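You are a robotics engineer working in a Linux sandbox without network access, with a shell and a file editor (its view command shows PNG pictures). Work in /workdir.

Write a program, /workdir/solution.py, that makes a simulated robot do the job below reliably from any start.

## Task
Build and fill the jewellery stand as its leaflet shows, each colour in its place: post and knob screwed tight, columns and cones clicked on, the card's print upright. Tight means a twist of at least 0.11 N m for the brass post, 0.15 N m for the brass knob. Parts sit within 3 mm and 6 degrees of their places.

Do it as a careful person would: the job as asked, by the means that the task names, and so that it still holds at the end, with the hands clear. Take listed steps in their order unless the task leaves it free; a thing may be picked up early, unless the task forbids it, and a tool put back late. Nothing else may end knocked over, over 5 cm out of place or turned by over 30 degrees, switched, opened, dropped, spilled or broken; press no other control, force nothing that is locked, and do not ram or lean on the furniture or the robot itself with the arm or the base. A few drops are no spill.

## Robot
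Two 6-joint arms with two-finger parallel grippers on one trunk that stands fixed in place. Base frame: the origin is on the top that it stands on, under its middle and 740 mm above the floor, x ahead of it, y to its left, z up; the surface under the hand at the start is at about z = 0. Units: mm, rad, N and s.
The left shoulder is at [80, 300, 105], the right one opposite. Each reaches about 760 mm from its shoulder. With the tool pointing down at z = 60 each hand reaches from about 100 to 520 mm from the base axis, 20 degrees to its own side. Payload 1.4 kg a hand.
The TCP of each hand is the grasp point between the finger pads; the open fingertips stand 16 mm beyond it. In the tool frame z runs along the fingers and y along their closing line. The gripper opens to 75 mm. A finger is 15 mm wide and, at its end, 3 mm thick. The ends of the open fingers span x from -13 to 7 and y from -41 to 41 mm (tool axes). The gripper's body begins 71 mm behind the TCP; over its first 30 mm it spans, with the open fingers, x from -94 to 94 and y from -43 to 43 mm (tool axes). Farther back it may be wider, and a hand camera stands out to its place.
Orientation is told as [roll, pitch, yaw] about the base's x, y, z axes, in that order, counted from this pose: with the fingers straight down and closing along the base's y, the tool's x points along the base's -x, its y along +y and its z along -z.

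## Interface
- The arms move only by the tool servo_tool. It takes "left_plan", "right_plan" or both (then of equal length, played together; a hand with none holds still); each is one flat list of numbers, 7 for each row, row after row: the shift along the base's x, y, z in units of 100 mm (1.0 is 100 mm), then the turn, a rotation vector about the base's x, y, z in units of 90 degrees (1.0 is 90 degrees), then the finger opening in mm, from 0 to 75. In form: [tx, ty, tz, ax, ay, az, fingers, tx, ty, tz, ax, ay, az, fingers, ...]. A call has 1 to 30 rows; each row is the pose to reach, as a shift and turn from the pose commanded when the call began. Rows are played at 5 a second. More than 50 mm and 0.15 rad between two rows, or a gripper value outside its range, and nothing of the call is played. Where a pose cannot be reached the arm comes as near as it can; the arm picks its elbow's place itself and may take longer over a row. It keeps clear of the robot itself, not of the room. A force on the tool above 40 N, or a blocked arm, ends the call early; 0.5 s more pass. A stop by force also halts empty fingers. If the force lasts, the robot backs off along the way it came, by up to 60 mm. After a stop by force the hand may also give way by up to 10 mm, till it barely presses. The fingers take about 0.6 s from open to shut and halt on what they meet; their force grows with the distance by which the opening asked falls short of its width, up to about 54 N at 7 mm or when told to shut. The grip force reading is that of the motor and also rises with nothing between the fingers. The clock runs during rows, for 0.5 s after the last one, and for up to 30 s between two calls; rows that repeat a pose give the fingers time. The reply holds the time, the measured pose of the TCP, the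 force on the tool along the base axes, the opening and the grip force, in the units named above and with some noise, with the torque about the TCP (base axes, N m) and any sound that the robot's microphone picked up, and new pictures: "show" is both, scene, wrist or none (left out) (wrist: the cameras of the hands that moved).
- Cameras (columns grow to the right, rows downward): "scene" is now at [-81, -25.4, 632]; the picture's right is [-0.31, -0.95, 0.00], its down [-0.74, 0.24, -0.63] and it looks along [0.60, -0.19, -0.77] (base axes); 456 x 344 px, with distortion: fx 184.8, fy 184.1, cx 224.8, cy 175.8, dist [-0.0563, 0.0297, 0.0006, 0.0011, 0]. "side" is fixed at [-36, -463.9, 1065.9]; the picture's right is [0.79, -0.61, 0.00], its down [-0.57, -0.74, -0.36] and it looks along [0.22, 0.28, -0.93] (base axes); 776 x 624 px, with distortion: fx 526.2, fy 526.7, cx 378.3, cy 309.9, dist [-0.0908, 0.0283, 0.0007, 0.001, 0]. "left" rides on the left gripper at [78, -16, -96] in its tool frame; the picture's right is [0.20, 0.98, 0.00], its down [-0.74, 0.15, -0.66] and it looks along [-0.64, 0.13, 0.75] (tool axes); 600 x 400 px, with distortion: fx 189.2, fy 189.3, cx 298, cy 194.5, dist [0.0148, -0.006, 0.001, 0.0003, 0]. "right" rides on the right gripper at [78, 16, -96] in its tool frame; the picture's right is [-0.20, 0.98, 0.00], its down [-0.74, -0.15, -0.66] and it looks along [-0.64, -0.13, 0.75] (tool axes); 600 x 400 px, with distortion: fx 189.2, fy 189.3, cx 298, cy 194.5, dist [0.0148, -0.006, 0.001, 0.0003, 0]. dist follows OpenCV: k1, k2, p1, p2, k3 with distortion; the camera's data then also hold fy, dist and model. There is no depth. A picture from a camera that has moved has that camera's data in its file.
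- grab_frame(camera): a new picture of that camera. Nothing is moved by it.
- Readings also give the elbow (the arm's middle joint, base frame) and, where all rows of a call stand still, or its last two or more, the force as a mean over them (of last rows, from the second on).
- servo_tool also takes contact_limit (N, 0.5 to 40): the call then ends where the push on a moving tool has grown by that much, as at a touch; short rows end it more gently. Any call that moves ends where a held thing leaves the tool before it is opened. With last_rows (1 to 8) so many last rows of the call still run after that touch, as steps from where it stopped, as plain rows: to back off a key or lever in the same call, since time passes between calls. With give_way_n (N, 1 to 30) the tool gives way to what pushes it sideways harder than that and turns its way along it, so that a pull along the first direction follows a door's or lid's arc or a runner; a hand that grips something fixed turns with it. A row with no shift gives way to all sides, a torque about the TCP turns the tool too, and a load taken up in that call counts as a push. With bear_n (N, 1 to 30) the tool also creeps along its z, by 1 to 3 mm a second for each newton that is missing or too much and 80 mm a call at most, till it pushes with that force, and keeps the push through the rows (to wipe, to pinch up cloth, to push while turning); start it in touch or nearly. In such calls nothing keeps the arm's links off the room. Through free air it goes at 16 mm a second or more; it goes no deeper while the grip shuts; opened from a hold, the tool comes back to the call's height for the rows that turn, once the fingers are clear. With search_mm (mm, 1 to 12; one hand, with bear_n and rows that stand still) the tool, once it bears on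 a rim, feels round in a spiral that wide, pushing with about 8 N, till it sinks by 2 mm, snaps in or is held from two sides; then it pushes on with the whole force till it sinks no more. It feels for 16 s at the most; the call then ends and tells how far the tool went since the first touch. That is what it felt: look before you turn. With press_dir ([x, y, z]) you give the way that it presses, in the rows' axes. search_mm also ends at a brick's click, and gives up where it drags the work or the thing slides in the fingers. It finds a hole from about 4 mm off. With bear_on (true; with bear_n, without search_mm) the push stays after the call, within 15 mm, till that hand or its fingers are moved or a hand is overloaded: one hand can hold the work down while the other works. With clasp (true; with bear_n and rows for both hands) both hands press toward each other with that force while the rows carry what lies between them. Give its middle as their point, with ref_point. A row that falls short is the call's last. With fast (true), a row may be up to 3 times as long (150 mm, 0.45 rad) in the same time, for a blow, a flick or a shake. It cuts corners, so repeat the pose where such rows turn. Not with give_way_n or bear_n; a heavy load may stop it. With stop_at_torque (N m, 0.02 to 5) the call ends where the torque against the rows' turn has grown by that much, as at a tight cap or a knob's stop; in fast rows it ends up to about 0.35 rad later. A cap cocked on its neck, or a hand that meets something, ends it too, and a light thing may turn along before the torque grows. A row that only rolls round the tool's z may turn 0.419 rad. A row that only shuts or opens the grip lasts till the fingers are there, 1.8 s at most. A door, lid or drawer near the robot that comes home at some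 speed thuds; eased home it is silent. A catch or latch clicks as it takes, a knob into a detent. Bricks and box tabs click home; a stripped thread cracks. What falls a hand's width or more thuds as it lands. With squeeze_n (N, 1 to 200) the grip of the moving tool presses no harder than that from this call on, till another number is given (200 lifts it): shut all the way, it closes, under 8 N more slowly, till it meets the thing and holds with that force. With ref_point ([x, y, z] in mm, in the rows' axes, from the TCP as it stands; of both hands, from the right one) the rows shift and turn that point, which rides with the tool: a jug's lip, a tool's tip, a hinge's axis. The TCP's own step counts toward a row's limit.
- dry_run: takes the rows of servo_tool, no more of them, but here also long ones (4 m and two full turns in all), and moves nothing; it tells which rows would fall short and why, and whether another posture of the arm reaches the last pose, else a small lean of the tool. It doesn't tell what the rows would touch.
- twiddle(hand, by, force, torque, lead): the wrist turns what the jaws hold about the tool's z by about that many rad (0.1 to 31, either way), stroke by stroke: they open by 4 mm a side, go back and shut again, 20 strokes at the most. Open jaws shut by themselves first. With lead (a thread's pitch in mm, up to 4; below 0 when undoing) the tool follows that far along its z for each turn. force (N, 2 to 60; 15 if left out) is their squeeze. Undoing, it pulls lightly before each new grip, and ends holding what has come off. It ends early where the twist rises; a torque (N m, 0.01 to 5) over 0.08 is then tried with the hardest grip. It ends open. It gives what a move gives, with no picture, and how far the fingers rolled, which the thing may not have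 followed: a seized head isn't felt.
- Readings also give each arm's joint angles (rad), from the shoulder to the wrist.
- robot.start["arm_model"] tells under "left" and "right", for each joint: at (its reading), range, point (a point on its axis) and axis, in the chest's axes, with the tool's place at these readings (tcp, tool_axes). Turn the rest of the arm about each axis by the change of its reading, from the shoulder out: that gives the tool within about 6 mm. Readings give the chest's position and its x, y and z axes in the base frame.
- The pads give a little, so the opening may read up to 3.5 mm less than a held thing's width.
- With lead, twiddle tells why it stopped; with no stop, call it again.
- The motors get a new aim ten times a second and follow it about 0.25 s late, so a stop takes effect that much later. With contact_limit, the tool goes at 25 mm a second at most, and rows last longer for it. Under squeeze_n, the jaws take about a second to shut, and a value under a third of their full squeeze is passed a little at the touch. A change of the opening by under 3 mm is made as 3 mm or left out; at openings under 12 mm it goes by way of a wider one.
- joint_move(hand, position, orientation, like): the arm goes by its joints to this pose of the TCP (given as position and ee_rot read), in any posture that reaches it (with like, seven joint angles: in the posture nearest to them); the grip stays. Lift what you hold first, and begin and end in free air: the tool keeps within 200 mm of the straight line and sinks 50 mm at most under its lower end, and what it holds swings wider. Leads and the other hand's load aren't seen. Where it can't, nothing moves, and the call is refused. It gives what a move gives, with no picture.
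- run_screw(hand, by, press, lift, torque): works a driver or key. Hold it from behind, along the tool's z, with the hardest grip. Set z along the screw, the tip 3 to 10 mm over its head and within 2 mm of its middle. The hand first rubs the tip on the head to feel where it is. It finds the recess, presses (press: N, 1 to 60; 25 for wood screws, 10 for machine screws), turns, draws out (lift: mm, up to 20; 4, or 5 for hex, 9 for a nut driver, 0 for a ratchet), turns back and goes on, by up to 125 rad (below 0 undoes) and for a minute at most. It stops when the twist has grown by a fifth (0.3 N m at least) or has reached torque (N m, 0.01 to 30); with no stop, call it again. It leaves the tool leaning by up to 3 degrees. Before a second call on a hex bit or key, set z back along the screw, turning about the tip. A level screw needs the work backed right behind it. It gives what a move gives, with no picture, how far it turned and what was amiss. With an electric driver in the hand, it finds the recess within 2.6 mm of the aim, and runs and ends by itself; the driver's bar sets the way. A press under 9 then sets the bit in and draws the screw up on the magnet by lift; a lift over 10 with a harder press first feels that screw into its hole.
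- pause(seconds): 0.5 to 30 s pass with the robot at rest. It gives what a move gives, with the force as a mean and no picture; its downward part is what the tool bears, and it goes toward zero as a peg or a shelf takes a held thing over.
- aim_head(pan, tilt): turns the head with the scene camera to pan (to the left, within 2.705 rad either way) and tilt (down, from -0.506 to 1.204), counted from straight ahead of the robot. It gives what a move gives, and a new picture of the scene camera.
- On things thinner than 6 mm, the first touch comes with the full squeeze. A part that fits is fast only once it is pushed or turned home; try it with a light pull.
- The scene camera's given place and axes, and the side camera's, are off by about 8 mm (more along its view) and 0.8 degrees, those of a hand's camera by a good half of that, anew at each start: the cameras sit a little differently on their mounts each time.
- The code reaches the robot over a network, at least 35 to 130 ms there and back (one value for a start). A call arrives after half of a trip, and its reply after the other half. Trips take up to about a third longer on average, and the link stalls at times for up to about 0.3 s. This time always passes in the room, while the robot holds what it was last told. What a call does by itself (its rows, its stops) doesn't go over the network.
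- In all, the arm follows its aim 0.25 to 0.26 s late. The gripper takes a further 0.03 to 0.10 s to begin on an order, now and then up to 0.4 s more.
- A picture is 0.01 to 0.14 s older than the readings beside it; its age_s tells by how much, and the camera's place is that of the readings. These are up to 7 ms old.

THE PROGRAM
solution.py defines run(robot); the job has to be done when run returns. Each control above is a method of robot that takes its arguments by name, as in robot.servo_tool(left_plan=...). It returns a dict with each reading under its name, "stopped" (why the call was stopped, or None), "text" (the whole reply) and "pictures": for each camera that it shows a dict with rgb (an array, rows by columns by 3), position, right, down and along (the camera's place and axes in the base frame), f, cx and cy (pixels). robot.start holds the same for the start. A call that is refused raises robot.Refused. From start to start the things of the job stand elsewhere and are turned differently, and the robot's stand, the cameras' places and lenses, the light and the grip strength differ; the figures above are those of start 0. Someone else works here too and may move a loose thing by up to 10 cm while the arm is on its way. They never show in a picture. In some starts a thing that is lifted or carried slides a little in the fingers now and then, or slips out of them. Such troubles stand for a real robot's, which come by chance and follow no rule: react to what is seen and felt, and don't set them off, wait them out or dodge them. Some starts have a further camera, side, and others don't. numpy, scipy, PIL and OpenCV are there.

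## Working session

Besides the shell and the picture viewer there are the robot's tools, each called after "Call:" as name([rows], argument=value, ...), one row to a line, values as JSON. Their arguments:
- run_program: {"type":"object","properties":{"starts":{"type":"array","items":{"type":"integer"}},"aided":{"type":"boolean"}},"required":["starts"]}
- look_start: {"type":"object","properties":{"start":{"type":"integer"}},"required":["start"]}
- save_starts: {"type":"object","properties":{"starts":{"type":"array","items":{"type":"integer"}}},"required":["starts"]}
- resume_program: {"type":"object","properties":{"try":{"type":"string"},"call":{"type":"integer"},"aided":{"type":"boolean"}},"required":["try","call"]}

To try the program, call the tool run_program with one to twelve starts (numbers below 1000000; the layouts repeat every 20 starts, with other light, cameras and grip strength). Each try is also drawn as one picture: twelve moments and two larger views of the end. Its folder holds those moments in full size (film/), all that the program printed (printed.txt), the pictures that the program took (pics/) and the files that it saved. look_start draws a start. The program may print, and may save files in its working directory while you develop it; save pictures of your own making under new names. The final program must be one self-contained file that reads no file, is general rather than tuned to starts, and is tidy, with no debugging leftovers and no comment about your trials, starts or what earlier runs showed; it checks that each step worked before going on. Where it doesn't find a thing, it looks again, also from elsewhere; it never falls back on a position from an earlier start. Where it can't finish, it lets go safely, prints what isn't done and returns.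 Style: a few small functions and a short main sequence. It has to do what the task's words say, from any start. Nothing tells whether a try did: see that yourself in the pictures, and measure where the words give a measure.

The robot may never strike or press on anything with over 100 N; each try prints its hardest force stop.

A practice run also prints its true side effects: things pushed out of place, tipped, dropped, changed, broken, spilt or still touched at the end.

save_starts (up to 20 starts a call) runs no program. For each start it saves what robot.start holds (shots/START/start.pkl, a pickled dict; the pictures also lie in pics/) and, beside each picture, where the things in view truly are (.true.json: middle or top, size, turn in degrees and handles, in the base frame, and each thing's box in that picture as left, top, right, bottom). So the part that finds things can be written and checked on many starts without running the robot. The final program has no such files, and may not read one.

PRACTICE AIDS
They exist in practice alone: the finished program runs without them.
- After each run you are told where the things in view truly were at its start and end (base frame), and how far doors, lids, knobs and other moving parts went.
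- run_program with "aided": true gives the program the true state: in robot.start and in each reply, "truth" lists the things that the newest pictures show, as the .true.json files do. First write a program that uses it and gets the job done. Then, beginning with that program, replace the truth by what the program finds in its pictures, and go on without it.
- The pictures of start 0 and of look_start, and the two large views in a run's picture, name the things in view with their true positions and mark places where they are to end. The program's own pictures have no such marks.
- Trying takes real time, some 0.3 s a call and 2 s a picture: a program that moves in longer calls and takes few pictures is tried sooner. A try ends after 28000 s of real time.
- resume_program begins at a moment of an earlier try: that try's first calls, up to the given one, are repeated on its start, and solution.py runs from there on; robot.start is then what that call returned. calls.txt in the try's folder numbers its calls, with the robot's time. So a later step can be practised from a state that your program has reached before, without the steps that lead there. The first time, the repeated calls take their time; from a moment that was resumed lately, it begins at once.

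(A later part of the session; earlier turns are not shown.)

Call:
run_program(starts=[4,5,6,7,8,9,10,11,12,13], aided=true)

```text
start 4: the program ran to its end; ended at 1736 s after 1450 calls; force stops 0; side effects: none; picture: runs/015_start4/film.png
truly, at the start (base frame, mm): marble base middle [330.0, -241.0, 19.0], turned -80.0 degrees; red bangle middle [486.0, 3.0, 8.0], turned -159.0 degrees; yellow bangle middle [179.0, -26.0, 8.0], turned 177.0 degrees; green bangle middle [350.0, 104.0, 8.0], turned -176.0 degrees; blue bangle middle [252.0, 96.0, 8.0], turned 179.0 degrees; white bangle middle [459.0, 130.0, 8.0], turned 163.0 degrees; purple bangle middle [356.0, -15.0, 8.0], turned 174.0 degrees; gold ring middle [388.0, 233.0, 5.0], turned 164.0 degrees; pink ring middle [328.0, 220.0, 5.0], turned -176.0 degrees; teal ring middle [169.0, 173.0, 5.0], turned -145.0 degrees; trinket dish middle [315.0, -521.0, 8.0], turned 159.0 degrees; price card middle [281.0, -639.0, 31.0], turned -110.0 degrees; bangle column middle [450.0, -445.0, 41.0], turned -90.0 degrees; bangle column middle [431.0, -581.0, 41.0], turned -67.0 degrees; ring cone middle [134.0, -326.0, 22.0], turned -74.0 degrees; ring cone middle [282.0, -435.0, 22.0], turned -91.0 degrees
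truly, at the end (base frame, mm): marble base middle [330.0, -241.0, 19.0], turned -80.0 degrees; red bangle middle [347.0, -137.0, 26.0], turned 141.0 degrees; yellow bangle middle [349.0, -137.0, 42.0], turned 178.0 degrees; green bangle middle [348.0, -136.0, 58.0], turned 124.0 degrees; blue bangle middle [381.0, -335.0, 26.0], turned 89.0 degrees; white bangle middle [382.0, -335.0, 42.0], turned 13.0 degrees; purple bangle middle [381.0, -333.0, 58.0], turned 98.0 degrees; gold ring middle [388.0, 233.0, 5.0], turned 164.0 degrees; pink ring middle [328.0, 220.0, 5.0], turned -176.0 degrees; teal ring middle [169.0, 173.0, 5.0], turned -145.0 degrees; trinket dish middle [369.0, -235.0, 116.0], turned -142.0 degrees; price card middle [281.0, -638.0, 31.0], turned -110.0 degrees; bangle column middle [348.0, -137.0, 59.0], turned 1.0 degrees; bangle column middle [382.0, -334.0, 59.0], turned -52.0 degrees; ring cone middle [134.0, -326.0, 22.0], turned -74.0 degrees; ring cone middle [282.0, -435.0, 22.0], turned -91.0 degrees

start 5: the program ran to its end; ended at 2138 s after 1394 calls; force stops 0; side effects: none; picture: runs/015_start5/film.png
truly, at the start (base frame, mm): marble base middle [311.0, -228.0, 19.0], turned -74.0 degrees; red bangle middle [464.0, 9.0, 8.0], turned -178.0 degrees; yellow bangle middle [106.0, -114.0, 8.0], turned 160.0 degrees; green bangle middle [347.0, 111.0, 8.0], turned 175.0 degrees; blue bangle middle [221.0, 7.0, 8.0], turned -145.0 degrees; white bangle middle [466.0, 122.0, 8.0], turned 174.0 degrees; purple bangle middle [346.0, 6.0, 8.0], turned -165.0 degrees; gold ring middle [283.0, 198.0, 5.0], turned 154.0 degrees; pink ring middle [244.0, 138.0, 5.0], turned -151.0 degrees; teal ring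 middle [179.0, 117.0, 5.0], turned 175.0 degrees; trinket dish middle [355.0, -535.0, 8.0], turned 141.0 degrees; price card middle [262.0, -669.0, 31.0], turned -96.0 degrees; bangle column middle [477.0, -446.0, 41.0], turned -114.0 degrees; bangle column middle [513.0, -529.0, 41.0], turned -69.0 degrees; ring cone middle [191.0, -436.0, 22.0], turned -60.0 degrees; ring cone middle [274.0, -440.0, 22.0], turned -87.0 degrees
truly, at the end (base frame, mm): marble base middle [311.0, -228.0, 19.0], turned -74.0 degrees; red bangle middle [317.0, -122.0, 26.0], turned 138.0 degrees; yellow bangle middle [317.0, -122.0, 42.0], turned 161.0 degrees; green bangle middle [317.0, -123.0, 58.0], turned 115.0 degrees; blue bangle middle [369.0, -315.0, 26.0], turned 140.0 degrees; white bangle middle [368.0, -314.0, 42.0], turned 40.0 degrees; purple bangle middle [371.0, -316.0, 58.0], turned 120.0 degrees; gold ring middle [235.0, -136.0, 35.0], turned 49.0 degrees; pink ring middle [248.0, -188.0, 35.0], turned -149.0 degrees; teal ring middle [197.0, -44.0, 5.0], turned 163.0 degrees; trinket dish middle [349.0, -218.0, 116.0], turned -157.0 degrees; price card middle [283.0, -333.0, 41.0], turned -75.0 degrees; bangle column middle [318.0, -122.0, 59.0], turned -9.0 degrees; bangle column middle [372.0, -315.0, 59.0], turned 36.0 degrees; ring cone middle [248.0, -189.0, 40.0], turned 0.0 degrees; ring cone middle [309.0, -446.0, 22.0], turned -86.0 degrees

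start 6: the program ran to its end; ended at 1994 s after 1390 calls; force stops 0; side effects: none; picture: runs/015_start6/film.png
truly, at the start (base frame, mm): marble base middle [297.0, -234.0, 19.0], turned -82.0 degrees; red bangle middle [439.0, -10.0, 8.0], turned 176.0 degrees; yellow bangle middle [117.0, -110.0, 8.0], turned -178.0 degrees; green bangle middle [225.0, -13.0, 8.0], turned -180.0 degrees; blue bangle middle [236.0, 102.0, 8.0], turned 175.0 degrees; white bangle middle [418.0, 102.0, 8.0], turned -148.0 degrees; purple bangle middle [319.0, -13.0, 8.0], turned 174.0 degrees; gold ring middle [322.0, 137.0, 5.0], turned -171.0 degrees; pink ring middle [447.0, 222.0, 5.0], turned 172.0 degrees; teal ring middle [149.0, 172.0, 5.0], turned 165.0 degrees; trinket dish middle [402.0, -510.0, 8.0], turned -173.0 degrees; bangle column middle [453.0, -336.0, 41.0], turned -68.0 degrees; bangle column middle [506.0, -543.0, 41.0], turned -108.0 degrees; ring cone middle [265.0, -482.0, 22.0], turned -110.0 degrees; ring cone middle [318.0, -435.0, 22.0], turned -64.0 degrees; ring cone middle [461.0, -424.0, 22.0], turned -105.0 degrees
truly, at the end (base frame, mm): marble base middle [297.0, -234.0, 19.0], turned -82.0 degrees; red bangle middle [318.0, -132.0, 26.0], turned -169.0 degrees; yellow bangle middle [319.0, -128.0, 42.0], turned 152.0 degrees; green bangle middle [320.0, -131.0, 58.0], turned -179.0 degrees; blue bangle middle [344.0, -327.0, 26.0], turned 84.0 degrees; white bangle middle [344.0, -326.0, 42.0], turned 61.0 degrees; purple bangle middle [152.0, -33.0, 8.0], turned -157.0 degrees; gold ring middle [322.0, 137.0, 5.0], turned -171.0 degrees; pink ring middle [447.0, 222.0, 5.0], turned 172.0 degrees; teal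 ring middle [149.0, 172.0, 5.0], turned 165.0 degrees; trinket dish middle [337.0, -229.0, 116.0], turned -130.0 degrees; price card middle [289.0, -631.0, 31.0], turned -98.0 degrees; bangle column middle [319.0, -130.0, 59.0], turned -8.0 degrees; bangle column middle [345.0, -329.0, 59.0], turned -18.0 degrees; ring cone middle [324.0, -445.0, 22.0], turned -91.0 degrees; ring cone middle [233.0, -132.0, 40.0], turned 40.0 degrees

start 7: the program ran to its end; ended at 2059 s after 1251 calls; force stops 0; side effects: none; picture: runs/015_start7/film.png
truly, at the start (base frame, mm): marble base middle [317.0, -242.0, 19.0], turned -92.0 degrees; red bangle middle [446.0, -14.0, 8.0], turned 178.0 degrees; yellow bangle middle [118.0, -36.0, 8.0], turned 175.0 degrees; green bangle middle [352.0, 95.0, 8.0], turned 177.0 degrees; blue bangle middle [179.0, 84.0, 8.0], turned -169.0 degrees; white bangle middle [448.0, 121.0, 8.0], turned 171.0 degrees; purple bangle middle [311.0, -27.0, 8.0], turned 174.0 degrees; gold ring middle [298.0, 172.0, 5.0], turned 174.0 degrees; pink ring middle [397.0, 232.0, 5.0], turned 152.0 degrees; teal ring middle [140.0, 184.0, 5.0], turned -149.0 degrees; trinket dish middle [346.0, -504.0, 8.0], turned -178.0 degrees; price card middle [355.0, -627.0, 31.0], turned -117.0 degrees; bangle column middle [445.0, -444.0, 41.0], turned -77.0 degrees; bangle column middle [572.0, -454.0, 41.0], turned -101.0 degrees; ring cone middle [221.0, -446.0, 22.0], turned -53.0 degrees; ring cone middle [195.0, -349.0, 22.0], turned -98.0 degrees
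truly, at the end (base frame, mm): marble base middle [317.0, -242.0, 19.0], turned -92.0 degrees; red bangle middle [357.0, -143.0, 26.0], turned 131.0 degrees; yellow bangle middle [358.0, -142.0, 42.0], turned 145.0 degrees; green bangle middle [359.0, -142.0, 58.0], turned 102.0 degrees; blue bangle middle [194.0, -550.0, 8.0], turned 56.0 degrees; white bangle middle [347.0, -344.0, 26.0], turned 112.0 degrees; purple bangle middle [350.0, -344.0, 42.0], turned 85.0 degrees; gold ring middle [298.0, 172.0, 5.0], turned 174.0 degrees; pink ring middle [397.0, 232.0, 5.0], turned 152.0 degrees; teal ring middle [140.0, 184.0, 5.0], turned -149.0 degrees; trinket dish middle [357.0, -244.0, 116.0], turned 144.0 degrees; price card middle [355.0, -627.0, 31.0], turned -117.0 degrees; bangle column middle [357.0, -143.0, 59.0], turned -17.0 degrees; bangle column middle [348.0, -343.0, 59.0], turned -71.0 degrees; ring cone middle [221.0, -446.0, 22.0], turned -53.0 degrees; ring cone middle [195.0, -349.0, 22.0], turned -98.0 degrees

start 8: the program ran to its end; ended at 1942 s after 1343 calls; force stops 0; side effects: none; picture: runs/015_start8/film.png
truly, at the start (base frame, mm): marble base middle [301.0, -236.0, 19.0], turned -85.0 degrees; red bangle middle [460.0, -107.0, 8.0], turned -178.0 degrees; yellow bangle middle [175.0, 10.0, 8.0], turned 171.0 degrees; green bangle middle [351.0, 122.0, 8.0], turned -168.0 degrees; blue bangle middle [231.0, 104.0, 8.0], turned 177.0 degrees; white bangle middle [512.0, 29.0, 8.0], turned 174.0 degrees; purple bangle middle [312.0, 6.0, 8.0], turned 173.0 degrees; gold ring middle [432.0, 131.0, 5.0], turned -141.0 degrees; pink ring middle [344.0, 237.0, 5.0], turned -161.0 degrees; teal ring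 middle [227.0, 220.0, 5.0], turned -167.0 degrees; trinket dish middle [364.0, -531.0, 8.0], turned 173.0 degrees; price card middle [298.0, -638.0, 31.0], turned -105.0 degrees; bangle column middle [451.0, -464.0, 41.0], turned -79.0 degrees; bangle column middle [458.0, -576.0, 41.0], turned -81.0 degrees; ring cone middle [279.0, -486.0, 22.0], turned -118.0 degrees; ring cone middle [226.0, -472.0, 22.0], turned -101.0 degrees
truly, at the end (base frame, mm): marble base middle [301.0, -236.0, 19.0], turned -85.0 degrees; red bangle middle [327.0, -132.0, 26.0], turned -134.0 degrees; yellow bangle middle [328.0, -132.0, 42.0], turned 126.0 degrees; green bangle middle [327.0, -133.0, 58.0], turned 103.0 degrees; blue bangle middle [342.0, -332.0, 26.0], turned 117.0 degrees; white bangle middle [344.0, -332.0, 42.0], turned 55.0 degrees; purple bangle middle [342.0, -332.0, 58.0], turned 128.0 degrees; gold ring middle [244.0, -130.0, 35.0], turned 176.0 degrees; pink ring middle [248.0, -185.0, 35.0], turned 95.0 degrees; teal ring middle [249.0, -241.0, 35.0], turned 73.0 degrees; trinket dish middle [364.0, -531.0, 8.0], turned 173.0 degrees; price card middle [254.0, -334.0, 41.0], turned -85.0 degrees; bangle column middle [327.0, -133.0, 59.0], turned -19.0 degrees; bangle column middle [344.0, -332.0, 59.0], turned -52.0 degrees; ring cone middle [251.0, -240.0, 40.0], turned -59.0 degrees; ring cone middle [246.0, -185.0, 40.0], turned -42.0 degrees

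start 9: the program ran to its end; ended at 1595 s after 1163 calls; force stops 0; side effects: none; picture: runs/015_start9/film.png
truly, at the start (base frame, mm): marble base middle [299.0, -235.0, 19.0], turned -82.0 degrees; red bangle middle [445.0, -1.0, 8.0], turned -171.0 degrees; yellow bangle middle [230.0, 4.0, 8.0], turned -174.0 degrees; green bangle middle [351.0, 97.0, 8.0], turned 177.0 degrees; blue bangle middle [254.0, 124.0, 8.0], turned -174.0 degrees; white bangle middle [543.0, 86.0, 8.0], turned -167.0 degrees; purple bangle middle [346.0, -11.0, 8.0], turned 173.0 degrees; gold ring middle [425.0, 196.0, 5.0], turned 176.0 degrees; pink ring middle [331.0, 224.0, 5.0], turned 160.0 degrees; teal ring middle [129.0, 104.0, 5.0], turned 160.0 degrees; trinket dish middle [247.0, -544.0, 8.0], turned 159.0 degrees; price card middle [289.0, -665.0, 31.0], turned -121.0 degrees; bangle column middle [440.0, -453.0, 41.0], turned -103.0 degrees; bangle column middle [498.0, -527.0, 41.0], turned -94.0 degrees; ring cone middle [124.0, -391.0, 22.0], turned -101.0 degrees; ring cone middle [256.0, -450.0, 22.0], turned -76.0 degrees
truly, at the end (base frame, mm): marble base middle [299.0, -235.0, 19.0], turned -82.0 degrees; red bangle middle [131.0, -50.0, 8.0], turned 130.0 degrees; yellow bangle middle [230.0, 4.0, 8.0], turned -174.0 degrees; green bangle middle [351.0, 97.0, 8.0], turned 177.0 degrees; blue bangle middle [254.0, 124.0, 8.0], turned -174.0 degrees; white bangle middle [543.0, 86.0, 8.0], turned -167.0 degrees; purple bangle middle [346.0, -11.0, 8.0], turned 173.0 degrees; gold ring middle [425.0, 196.0, 5.0], turned 176.0 degrees; pink ring middle [331.0, 224.0, 5.0], turned 160.0 degrees; teal ring middle [129.0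, 104.0, 5.0], turned 160.0 degrees; trinket dish middle [247.0, -544.0, 8.0], turned 159.0 degrees; price card middle [289.0, -665.0, 31.0], turned -121.0 degrees; bangle column middle [440.0, -453.0, 41.0], turned -103.0 degrees; bangle column middle [348.0, -329.0, 59.0], turned -79.0 degrees; ring cone middle [124.0, -391.0, 22.0], turned -101.0 degrees; ring cone middle [256.0, -450.0, 22.0], turned -76.0 degrees

start 10: the program ran to its end; ended at 1656 s after 1611 calls; force stops 0; side effects: none; picture: runs/015_start10/film.png
truly, at the start (base frame, mm): marble base middle [296.0, -236.0, 19.0], turned -86.0 degrees; red bangle middle [450.0, -35.0, 8.0], turned -176.0 degrees; yellow bangle middle [129.0, -128.0, 8.0], turned -171.0 degrees; green bangle middle [339.0, 106.0, 8.0], turned -171.0 degrees; blue bangle middle [180.0, 87.0, 8.0], turned 157.0 degrees; white bangle middle [505.0, 83.0, 8.0], turned 178.0 degrees; purple bangle middle [287.0, -26.0, 8.0], turned -173.0 degrees; gold ring middle [388.0, 232.0, 5.0], turned 176.0 degrees; pink ring middle [422.0, 92.0, 5.0], turned 157.0 degrees; teal ring middle [182.0, 193.0, 5.0], turned -169.0 degrees; trinket dish middle [215.0, -522.0, 8.0], turned -175.0 degrees; price card middle [208.0, -640.0, 31.0], turned -80.0 degrees; bangle column middle [439.0, -426.0, 41.0], turned -88.0 degrees; bangle column middle [491.0, -517.0, 41.0], turned -80.0 degrees; ring cone middle [116.0, -368.0, 22.0], turned -126.0 degrees; ring cone middle [291.0, -456.0, 22.0], turned -81.0 degrees
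truly, at the end (base frame, mm): marble base middle [296.0, -236.0, 19.0], turned -86.0 degrees; red bangle middle [323.0, -136.0, 26.0], turned -116.0 degrees; yellow bangle middle [325.0, -132.0, 42.0], turned -171.0 degrees; green bangle middle [324.0, -135.0, 58.0], turned 113.0 degrees; blue bangle middle [335.0, -332.0, 26.0], turned 51.0 degrees; white bangle middle [336.0, -333.0, 42.0], turned 29.0 degrees; purple bangle middle [337.0, -333.0, 58.0], turned 96.0 degrees; gold ring middle [240.0, -129.0, 35.0], turned 114.0 degrees; pink ring middle [243.0, -183.0, 35.0], turned 127.0 degrees; teal ring middle [243.0, -239.0, 23.0], turned 74.0 degrees; trinket dish middle [336.0, -234.0, 116.0], turned -85.0 degrees; price card middle [208.0, -640.0, 31.0], turned -80.0 degrees; bangle column middle [324.0, -134.0, 59.0], turned -28.0 degrees; bangle column middle [337.0, -334.0, 59.0], turned 9.0 degrees; ring cone middle [116.0, -368.0, 22.0], turned -126.0 degrees; ring cone middle [242.0, -185.0, 40.0], turned 38.0 degrees

start 11: the program ran to its end; ended at 1357 s after 921 calls; force stops 0; side effects: none; picture: runs/015_start11/film.png
truly, at the start (base frame, mm): marble base middle [333.0, -231.0, 19.0], turned -92.0 degrees; red bangle middle [450.0, -4.0, 8.0], turned 176.0 degrees; yellow bangle middle [143.0, 7.0, 8.0], turned -173.0 degrees; green bangle middle [346.0, 111.0, 8.0], turned 168.0 degrees; blue bangle middle [206.0, 122.0, 8.0], turned -178.0 degrees; white bangle middle [454.0, 138.0, 8.0], turned 169.0 degrees; purple bangle middle [342.0, -19.0, 8.0], turned 168.0 degrees; gold ring middle [421.0, 209.0, 5.0], turned 161.0 degrees; pink ring middle [349.0, 191.0, 5.0], turned 158.0 degrees; teal ring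 middle [184.0, 225.0, 5.0], turned -150.0 degrees; trinket dish middle [328.0, -524.0, 8.0], turned -163.0 degrees; price card middle [266.0, -663.0, 31.0], turned -104.0 degrees; bangle column middle [446.0, -440.0, 41.0], turned -84.0 degrees; bangle column middle [458.0, -543.0, 41.0], turned -109.0 degrees; ring cone middle [169.0, -301.0, 22.0], turned -76.0 degrees; ring cone middle [322.0, -419.0, 22.0], turned -87.0 degrees
truly, at the end (base frame, mm): marble base middle [333.0, -231.0, 19.0], turned -92.0 degrees; red bangle middle [371.0, -132.0, 26.0], turned -169.0 degrees; yellow bangle middle [373.0, -130.0, 42.0], turned 158.0 degrees; green bangle middle [370.0, -132.0, 58.0], turned 139.0 degrees; blue bangle middle [365.0, -331.0, 26.0], turned 106.0 degrees; white bangle middle [364.0, -331.0, 42.0], turned 4.0 degrees; purple bangle middle [365.0, -332.0, 58.0], turned 78.0 degrees; gold ring middle [287.0, -120.0, 35.0], turned 90.0 degrees; pink ring middle [284.0, -173.0, 35.0], turned 106.0 degrees; teal ring middle [282.0, -230.0, 35.0], turned 60.0 degrees; trinket dish middle [374.0, -232.0, 116.0], turned -101.0 degrees; price card middle [275.0, -323.0, 41.0], turned -92.0 degrees; bangle column middle [371.0, -132.0, 59.0], turned -24.0 degrees; bangle column middle [365.0, -332.0, 59.0], turned -124.0 degrees; ring cone middle [287.0, -120.0, 40.0], turned 44.0 degrees; ring cone middle [285.0, -174.0, 40.0], turned 17.0 degrees

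start 12: the program ran to its end; ended at 2012 s after 1241 calls; force stops 0; side effects: none; picture: runs/015_start12/film.png
truly, at the start (base frame, mm): marble base middle [295.0, -244.0, 19.0], turned -98.0 degrees; red bangle middle [520.0, 0.0, 8.0], turned 163.0 degrees; yellow bangle middle [204.0, -6.0, 8.0], turned -161.0 degrees; green bangle middle [351.0, 109.0, 8.0], turned -169.0 degrees; blue bangle middle [141.0, 106.0, 8.0], turned 146.0 degrees; white bangle middle [460.0, 124.0, 8.0], turned 176.0 degrees; purple bangle middle [367.0, -17.0, 8.0], turned -167.0 degrees; gold ring middle [232.0, 141.0, 5.0], turned 148.0 degrees; pink ring middle [305.0, 182.0, 5.0], turned -168.0 degrees; teal ring middle [252.0, 188.0, 5.0], turned -171.0 degrees; trinket dish middle [385.0, -560.0, 8.0], turned -171.0 degrees; price card middle [209.0, -637.0, 31.0], turned -130.0 degrees; bangle column middle [444.0, -465.0, 41.0], turned -88.0 degrees; bangle column middle [488.0, -550.0, 41.0], turned -87.0 degrees; ring cone middle [223.0, -442.0, 22.0], turned -68.0 degrees; ring cone middle [289.0, -437.0, 22.0], turned -80.0 degrees
truly, at the end (base frame, mm): marble base middle [295.0, -244.0, 19.0], turned -98.0 degrees; red bangle middle [343.0, -147.0, 26.0], turned 87.0 degrees; yellow bangle middle [346.0, -149.0, 42.0], turned -176.0 degrees; green bangle middle [343.0, -151.0, 58.0], turned 115.0 degrees; blue bangle middle [316.0, -347.0, 26.0], turned 26.0 degrees; white bangle middle [315.0, -346.0, 42.0], turned -4.0 degrees; purple bangle middle [315.0, -348.0, 58.0], turned 103.0 degrees; gold ring middle [223.0, 135.0, 5.0], turned 146.0 degrees; pink ring middle [305.0, 182.0, 5.0], turned -168.0 degrees; teal ring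 middle [252.0, 188.0, 5.0], turned -171.0 degrees; trinket dish middle [334.0, -250.0, 116.0], turned -156.0 degrees; price card middle [209.0, -638.0, 31.0], turned -130.0 degrees; bangle column middle [344.0, -150.0, 59.0], turned 2.0 degrees; bangle column middle [315.0, -348.0, 59.0], turned 3.0 degrees; ring cone middle [253.0, -182.0, 40.0], turned 68.0 degrees; ring cone middle [303.0, -465.0, 22.0], turned -109.0 degrees

start 13: the program ran to its end; ended at 1833 s after 1248 calls; force stops 0; side effects: none; picture: runs/015_start13/film.png
truly, at the start (base frame, mm): marble base middle [259.0, -238.0, 19.0], turned -81.0 degrees; red bangle middle [449.0, -44.0, 8.0], turned -172.0 degrees; yellow bangle middle [239.0, -9.0, 8.0], turned -171.0 degrees; green bangle middle [347.0, 117.0, 8.0], turned -171.0 degrees; blue bangle middle [133.0, 70.0, 8.0], turned 174.0 degrees; white bangle middle [483.0, 70.0, 8.0], turned 169.0 degrees; purple bangle middle [355.0, -3.0, 8.0], turned 178.0 degrees; gold ring middle [216.0, 126.0, 5.0], turned 169.0 degrees; pink ring middle [419.0, 155.0, 5.0], turned 154.0 degrees; teal ring middle [296.0, 234.0, 5.0], turned -168.0 degrees; trinket dish middle [288.0, -507.0, 8.0], turned -179.0 degrees; price card middle [321.0, -648.0, 31.0], turned -76.0 degrees; bangle column middle [441.0, -365.0, 41.0], turned -110.0 degrees; bangle column middle [463.0, -468.0, 41.0], turned -93.0 degrees; ring cone middle [179.0, -460.0, 22.0], turned -105.0 degrees; ring cone middle [311.0, -433.0, 22.0], turned -100.0 degrees
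truly, at the end (base frame, mm): marble base middle [259.0, -238.0, 19.0], turned -81.0 degrees; red bangle middle [279.0, -133.0, 26.0], turned -112.0 degrees; yellow bangle middle [277.0, -132.0, 42.0], turned -171.0 degrees; green bangle middle [279.0, -134.0, 58.0], turned 129.0 degrees; blue bangle middle [308.0, -329.0, 26.0], turned 69.0 degrees; white bangle middle [307.0, -331.0, 42.0], turned 18.0 degrees; purple bangle middle [309.0, -330.0, 58.0], turned 103.0 degrees; gold ring middle [216.0, 126.0, 5.0], turned 169.0 degrees; pink ring middle [429.0, 154.0, 5.0], turned 152.0 degrees; teal ring middle [308.0, -449.0, 5.0], turned 29.0 degrees; trinket dish middle [298.0, -232.0, 116.0], turned -123.0 degrees; price card middle [321.0, -648.0, 31.0], turned -76.0 degrees; bangle column middle [278.0, -133.0, 59.0], turned -35.0 degrees; bangle column middle [309.0, -331.0, 59.0], turned -93.0 degrees; ring cone middle [193.0, -136.0, 40.0], turned 29.0 degrees; ring cone middle [210.0, -245.0, 40.0], turned -99.0 degrees
```

```bash
cd /workdir; grep -n "TROUBLE\|FAILED\|CRASH\|DROPPED\|SLID\|END" runs/015_start*/dbg.txt | cut -c1-220
```

```text
runs/015_start10/dbg.txt:214:TROUBLE Trouble('the knob is not where it was') t374
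runs/015_start10/dbg.txt:224:TROUBLE Trouble('the knob is not where it was') t388
runs/015_start10/dbg.txt:271:TROUBLE Trouble('the knob is not to be found') t518
runs/015_start10/dbg.txt:295:TROUBLE Trouble('the knob is not where it was') t579
runs/015_start10/dbg.txt:296:FAILED knob the knob is not where it was
runs/015_start10/dbg.txt:521:TROUBLE Trouble('the white bangle is not on its place') t906
runs/015_start10/dbg.txt:692:TROUBLE Trouble('the arm finds no way') t1147
runs/015_start10/dbg.txt:697:TROUBLE Trouble('the arm finds no way') t1177
runs/015_start10/dbg.txt:702:TROUBLE Trouble('the arm finds no way') t1207
runs/015_start10/dbg.txt:707:TROUBLE Trouble('the arm finds no way') t1237
runs/015_start10/dbg.txt:708:FAILED cone the arm finds no way
runs/015_start10/dbg.txt:762:TROUBLE Trouble('the gold ring is not on its place') t1335
runs/015_start10/dbg.txt:777:TROUBLE Trouble('the gold ring is not where it was') t1350
runs/015_start10/dbg.txt:878:TROUBLE Trouble('the teal ring is not on its place') t1505
runs/015_start10/dbg.txt:921:TROUBLE Trouble('the teal ring is not on its place') t1552
runs/015_start10/dbg.txt:967:TROUBLE Trouble('the teal ring is not on its place') t1602
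runs/015_start10/dbg.txt:1013:TROUBLE Trouble('the teal ring is not on its place') t1652
runs/015_start10/dbg.txt:1014:FAILED teal ring the teal ring is not on its place
runs/015_start10/dbg.txt:1016:END ['knob', 'cone', 'teal ring'] t1656 cpu 104
runs/015_start11/dbg.txt:209:TROUBLE Trouble('stopped in row 5 (right hand): the held thing left the tool; the commanded pose is now the measured one') t367
runs/015_start11/dbg.txt:210:DROPPED knob [ 265.4 -471.   203.6]
runs/015_start11/dbg.txt:221:TROUBLE Trouble('the knob is not where it was') t380
runs/015_start11/dbg.txt:233:TROUBLE Trouble('the knob is not where it was') t399
runs/015_start11/dbg.txt:274:TROUBLE Trouble('the knob is not on its place') t446
runs/015_start11/dbg.txt:275:FAILED knob the knob is not on its place
runs/015_start11/dbg.txt:456:TROUBLE Trouble('the fingers do not get down beside the white bangle') t690
runs/015_start11/dbg.txt:512:TROUBLE Trouble('the white bangle is not on its place') t776
runs/015_start11/dbg.txt:527:TROUBLE Trouble('the white bangle is not where it was') t790
runs/015_start11/dbg.txt:543:TROUBLE Trouble('the green bangle is not where it was') t806
runs/015_start11/dbg.txt:817:TROUBLE Trouble('the fingers have not got the pink ring') t1206
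runs/015_start11/dbg.txt:926:END ['knob'] t1357 cpu 76
runs/015_start12/dbg.txt:524:TROUBLE Trouble('the white bangle is not on its place') t1013
runs/015_start12/dbg.txt:539:TROUBLE Trouble('the white bangle is not where it was') t1027
runs/015_start12/dbg.txt:595:TROUBLE Trouble('the white bangle is not to be found') t1184
runs/015_start12/dbg.txt:652:TROUBLE Trouble('the white bangle is not where it was') t1340
runs/015_start12/dbg.txt:653:FAILED white bangle the white bangle is not where it was
runs/015_start12/dbg.txt:828:TROUBLE Trouble('the arm fell short') t1599
runs/015_start12/dbg.txt:868:TROUBLE Trouble('the arm fell short') t1661
runs/015_start12/dbg.txt:909:TROUBLE Trouble('the arm fell short') t1716
runs/015_start12/dbg.txt:949:TROUBLE Trouble('the arm fell short') t1779
runs/015_start12/dbg.txt:950:FAILED cone the arm fell short
runs/015_start12/dbg.txt:972:TROUBLE Trouble('the fingers have not got the gold ring') t1815
runs/015_start12/dbg.txt:977:TROUBLE Trouble('the gold ring is not where it was') t1822
runs/015_start12/dbg.txt:984:TROUBLE Trouble('the gold ring is not where it was') t1830
runs/015_start12/dbg.txt:1046:TROUBLE Trouble('the gold ring is not to be found') t2008
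runs/015_start12/dbg.txt:1047:FAILED gold ring the gold ring is not to be found
runs/015_start12/dbg.txt:1049:END ['white bangle', 'cone', 'gold ring'] t2012 cpu 143
runs/015_start13/dbg.txt:182:TROUBLE Trouble('the post does not go on') t225
runs/015_start13/dbg.txt:187:  held [55] [140] [  2.4  -1.4  -0.5  -5.2 -19.6   2.9] SLID [140] [ 10.4  -0.3   7.3  -1.9 143.1   1.3] w 20.4
runs/015_start13/dbg.txt:590:TROUBLE Trouble('the fingers do not get down beside the white bangle') t1042
runs/015_start13/dbg.txt:833:TROUBLE Trouble('the gold ring is not where it was') t1387
runs/015_start13/dbg.txt:840:TROUBLE Trouble('the gold ring is not where it was') t1394
runs/015_start13/dbg.txt:890:TROUBLE Trouble('the gold ring is not to be found') t1529
runs/015_start13/dbg.txt:904:TROUBLE Trouble('the fingers have not got the gold ring') t1553
runs/015_start13/dbg.txt:905:FAILED gold ring the fingers have not got the gold ring
runs/015_start13/dbg.txt:915:TROUBLE Trouble('the fingers have not got the pink ring') t1573
runs/015_start13/dbg.txt:924:TROUBLE Trouble('the fingers have not got the pink ring') t1587
runs/015_start13/dbg.txt:933:TROUBLE Trouble('the fingers have not got the pink ring') t1600
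runs/015_start13/dbg.txt:942:TROUBLE Trouble('the fingers have not got the pink ring') t1615
runs/015_start13/dbg.txt:943:FAILED pink ring the fingers have not got the pink ring
runs/015_start13/dbg.txt:987:TROUBLE Trouble('the teal ring does not go down') t1674
runs/015_start13/dbg.txt:1025:TROUBLE Trouble('the teal ring does not go down') t1723
runs/015_start13/dbg.txt:1062:TROUBLE Trouble('the teal ring does not go down') t1768
runs/015_start13/dbg.txt:1099:TROUBLE Trouble('the teal ring does not go down') t1811
runs/015_start13/dbg.txt:1100:FAILED teal ring the teal ring does not go down
runs/015_start13/dbg.txt:1114:END ['gold ring', 'pink ring', 'teal ring'] t1833 cpu 85
runs/015_start4/dbg.txt:553:TROUBLE Trouble('the white bangle is not on its place') t1112
runs/015_start4/dbg.txt:568:TROUBLE Trouble('the white bangle is not where it was') t1126
runs/015_start4/dbg.txt:624:TROUBLE Trouble('the white bangle is not to be found') t1283
runs/015_start4/dbg.txt:678:TROUBLE Trouble('the white bangle is not to be found') t1442
runs/015_start4/dbg.txt:679:FAILED white bangle the white bangle is not to be found
runs/015_start4/dbg.txt:803:TROUBLE Trouble('the arm finds no way') t1629
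runs/015_start4/dbg.txt:808:TROUBLE Trouble('the arm finds no way') t1642
runs/015_start4/dbg.txt:813:TROUBLE Trouble('the arm finds no way') t1656
runs/015_start4/dbg.txt:818:TROUBLE Trouble('the arm finds no way') t1670
runs/015_start4/dbg.txt:819:FAILED cone the arm finds no way
runs/015_start4/dbg.txt:823:TROUBLE Trouble('the arm finds no way') t1684
runs/015_start4/dbg.txt:828:TROUBLE Trouble('the arm finds no way') t1698
runs/015_start4/dbg.txt:833:TROUBLE Trouble('the arm finds no way') t1711
runs/015_start4/dbg.txt:838:TROUBLE Trouble('the arm finds no way') t1725
runs/015_start4/dbg.txt:839:FAILED cone the arm finds no way
runs/015_start4/dbg.txt:841:END ['white bangle', 'cone', 'cone'] t1736 cpu 116
runs/015_start5/dbg.txt:585:TROUBLE Trouble('the yellow bangle is not on its place') t1105
runs/015_start5/dbg.txt:685:TROUBLE Trouble('the white bangle is not on its place') t1256
runs/015_start5/dbg.txt:700:TROUBLE Trouble('the white bangle is not where it was') t1269
runs/015_start5/dbg.txt:895:TROUBLE Trouble('the arm fell short') t1539
runs/015_start5/dbg.txt:935:TROUBLE Trouble('the arm fell short') t1594
runs/015_start5/dbg.txt:976:TROUBLE Trouble('the arm fell short') t1645
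runs/015_start5/dbg.txt:1017:TROUBLE Trouble('the arm fell short') t1703
runs/015_start5/dbg.txt:1018:FAILED cone the arm fell short
runs/015_start5/dbg.txt:1144:TROUBLE Trouble('the teal ring does not go down') t1884
runs/015_start5/dbg.txt:1179:TROUBLE Trouble('the teal ring does not go down') t1928
runs/015_start5/dbg.txt:1214:TROUBLE Trouble('the teal ring does not go down') t1973
runs/015_start5/dbg.txt:1249:TROUBLE Trouble('the teal ring does not go down') t2020
runs/015_start5/dbg.txt:1250:FAILED teal ring the teal ring does not go down
runs/015_start5/dbg.txt:1330:END ['cone', 'teal ring'] t2138 cpu 88
runs/015_start6/dbg.txt:158:TROUBLE Trouble('the fingers do not get down beside the dish') t304
runs/015_start6/dbg.txt:225:TROUBLE Trouble('the knob is not where it was') t399
runs/015_start6/dbg.txt:271:TROUBLE Trouble('the knob is not to be found') t522
runs/015_start6/dbg.txt:328:TROUBLE Trouble('the knob is not to be found') t665
runs/015_start6/dbg.txt:380:TROUBLE Trouble('the knob is not to be found') t800
runs/015_start6/dbg.txt:381:FAILED knob the knob is not to be found
runs/015_start6/dbg.txt:432:  held [64] [138] [ 1.9 -0.4  1.3 -1.1  7.4  0.7] SLID [109] [  5.1  -0.6   8.7   2.6 -50.7  -1. ] w 48.1
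runs/015_start6/dbg.txt:515:TROUBLE Trouble('the base is not where it was') t975
runs/015_start6/dbg.txt:551:TROUBLE Trouble('the base is not where it was') t1024
runs/015_start6/dbg.txt:682:TROUBLE Trouble('the white bangle is not on its place') t1210
runs/015_start6/dbg.txt:697:TROUBLE Trouble('the white bangle is not where it was') t1224
runs/015_start6/dbg.txt:772:TROUBLE Trouble('the base is not where it was') t1311
runs/015_start6/dbg.txt:809:TROUBLE Trouble('the base is not where it was') t1362
runs/015_start6/dbg.txt:847:TROUBLE Trouble('the base is not where it was') t1414
runs/015_start6/dbg.txt:877:TROUBLE Trouble('the purple bangle does not go down') t1454
runs/015_start6/dbg.txt:878:FAILED purple bangle the purple bangle does not go down
runs/015_start6/dbg.txt:995:TROUBLE Trouble('the cone does not go on') t1646
runs/015_start6/dbg.txt:1098:TROUBLE Trouble('the arm fell short') t1798
runs/015_start6/dbg.txt:1139:TROUBLE Trouble('the arm fell short') t1858
runs/015_start6/dbg.txt:1181:TROUBLE Trouble('the arm fell short') t1919
runs/015_start6/dbg.txt:1222:TROUBLE Trouble('the arm fell short') t1973
runs/015_start6/dbg.txt:1223:FAILED cone the arm fell short
runs/015_start6/dbg.txt:1236:END ['knob', 'purple bangle', 'cone'] t1994 cpu 120
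runs/015_start7/dbg.txt:168:TROUBLE Trouble('the dish is not where it was') t334
runs/015_start7/dbg.txt:180:TROUBLE Trouble('the fingers do not get down beside the dish') t357
runs/015_start7/dbg.txt:190:TROUBLE Trouble('the fingers do not get down beside the dish') t379
runs/015_start7/dbg.txt:400:TROUBLE Trouble('the fingers do not get down beside the column') t860
runs/015_start7/dbg.txt:410:TROUBLE Trouble('the fingers do not get down beside the column') t884
runs/015_start7/dbg.txt:420:TROUBLE Trouble('the fingers do not get down beside the column') t903
runs/015_start7/dbg.txt:519:TROUBLE Trouble('the base is not where it was') t1053
runs/015_start7/dbg.txt:557:TROUBLE Trouble('the base is not where it was') t1105
runs/015_start7/dbg.txt:596:TROUBLE Trouble('the base is not where it was') t1161
runs/015_start7/dbg.txt:635:TROUBLE Trouble('the base is not where it was') t1217
runs/015_start7/dbg.txt:636:FAILED blue bangle the base is not where it was
runs/015_start7/dbg.txt:690:TROUBLE Trouble('the fingers do not get down beside the white bangle') t1310
runs/015_start7/dbg.txt:744:TROUBLE Trouble('the white bangle is not on its place') t1399
runs/015_start7/dbg.txt:759:TROUBLE Trouble('the white bangle is not where it was') t1413
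runs/015_start7/dbg.txt:815:TROUBLE Trouble('the white bangle is not to be found') t1571
runs/015_start7/dbg.txt:816:FAILED white bangle the white bangle is not to be found
runs/015_start7/dbg.txt:875:TROUBLE Trouble('the green bangle is not on its place') t1662
runs/015_start7/dbg.txt:919:TROUBLE Trouble('the purple bangle is not on its place') t1718
runs/015_start7/dbg.txt:934:TROUBLE Trouble('the purple bangle is not where it was') t1733
runs/015_start7/dbg.txt:992:TROUBLE Trouble('the purple bangle is not to be found') t1892
runs/015_start7/dbg.txt:1048:TROUBLE Trouble('the purple bangle is not to be found') t2055
runs/015_start7/dbg.txt:1049:FAILED purple bangle the purple bangle is not to be found
runs/015_start7/dbg.txt:1051:END ['blue bangle', 'white bangle', 'purple bangle'] t2059 cpu 144
runs/015_start8/dbg.txt:183:TROUBLE Trouble('the fingers have not got the post') t307
runs/015_start8/dbg.txt:247:TROUBLE Trouble('the post is not to be found') t467
runs/015_start8/dbg.txt:305:TROUBLE Trouble('the post is not to be found') t626
runs/015_start8/dbg.txt:363:TROUBLE Trouble('the post is not to be found') t786
runs/015_start8/dbg.txt:364:FAILED post the post is not to be found
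runs/015_start8/dbg.txt:410:TROUBLE Trouble('the fingers do not get down beside the column') t857
runs/015_start8/dbg.txt:562:TROUBLE Trouble('the blue bangle does not go down') t1070
runs/015_start8/dbg.txt:567:  held [92] [234] [   3.1    0.    -1.9   -1.  -170.2    0.2] SLID [242] [   3.6   -0.7    0.2  -17.2 -291.6   -0.7] w 68.3
runs/015_start8/dbg.txt:1144:TROUBLE Trouble('the card does not go on') t1897
runs/015_start8/dbg.txt:1172:END ['post'] t1942 cpu 154
runs/015_start9/dbg.txt:132:TROUBLE Trouble('the fingers have not got the post') t194
runs/015_start9/dbg.txt:195:TROUBLE Trouble('the post is not to be found') t354
runs/015_start9/dbg.txt:253:TROUBLE Trouble('the post is not to be found') t511
runs/015_start9/dbg.txt:312:TROUBLE Trouble('the post is not to be found') t668
runs/015_start9/dbg.txt:313:FAILED post the post is not to be found
runs/015_start9/dbg.txt:419:TROUBLE Trouble('the column does not go on') t822
runs/015_start9/dbg.txt:532:TROUBLE Trouble('the column does not go on') t964
runs/015_start9/dbg.txt:646:TROUBLE Trouble('the column does not go on') t1112
runs/015_start9/dbg.txt:760:TROUBLE Trouble('the column does not go on') t1253
runs/015_start9/dbg.txt:761:FAILED column the column does not go on
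runs/015_start9/dbg.txt:852:TROUBLE Trouble('the red bangle does not go down') t1406
runs/015_start9/dbg.txt:886:TROUBLE Trouble('the red bangle does not go down') t1460
runs/015_start9/dbg.txt:921:TROUBLE Trouble('the red bangle does not go down') t1516
runs/015_start9/dbg.txt:955:TROUBLE Trouble('the red bangle does not go down') t1570
runs/015_start9/dbg.txt:956:FAILED red bangle the red bangle does not go down
runs/015_start9/dbg.txt:968:END ['post', 'column', 'red bangle'] t1595 cpu 127
```

```bash
cd /workdir; wc -l src/*.py; cat build.sh lg.sh dev_tail.py
```

```text
  107 src/a_geom.py
  230 src/b_shapes.py
  238 src/c_vision.py
  285 src/d_arm.py
   82 src/e_plan.py
  215 src/f_cell.py
  175 src/g_hand.py
  236 src/h_steps.py
   55 src/z_main.py
 1623 total
#!/bin/bash
# usage: build.sh [body]   (default: src/z_main.py)
cd /workdir
cat src/[a-y]_*.py > lib.py
cat lib.py ${1:-src/z_main.py} > solution.py
python3 -m py_compile solution.py
#!/bin/bash
# lg.sh RUN START [from-pattern] [count]
grep -v "^  found\|gauge slab True\|gauge .* bangle\|reach 0 lack [-0-7]\|settled [0-3]" runs/$1_start$2/dbg.txt | sed -n "/${3:-pick}/,\$p" | sed 's/  */ /g; s/\[ /[/g; s/ \]/]/g' | cut -c1-170 | head -${4:-60}
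import os, traceback
def run(robot):
    cell, failed = Cell(robot), []
    try:
        persist(cell, Cell.survey, attempts=2)
        for step in leaflet_steps():
            if failed and failed[-1] in ('post', 'dish') and step.piece.name in ('dish', 'knob'): continue
            try: persist(cell, assemble, step, attempts=4)
            except Trouble as t:
                say("FAILED", step.piece.name, t); failed.append(step.piece.name)
                if len(failed) > 2: break
                persist(cell, finish, attempts=2)
        persist(cell, finish, attempts=2)
    except Exception: say("CRASH", traceback.format_exc()[-900:])
    say("END", failed, "t%.0f" % cell.arm.reply["time"], "cpu %.0f" % __import__("time").process_time())
```

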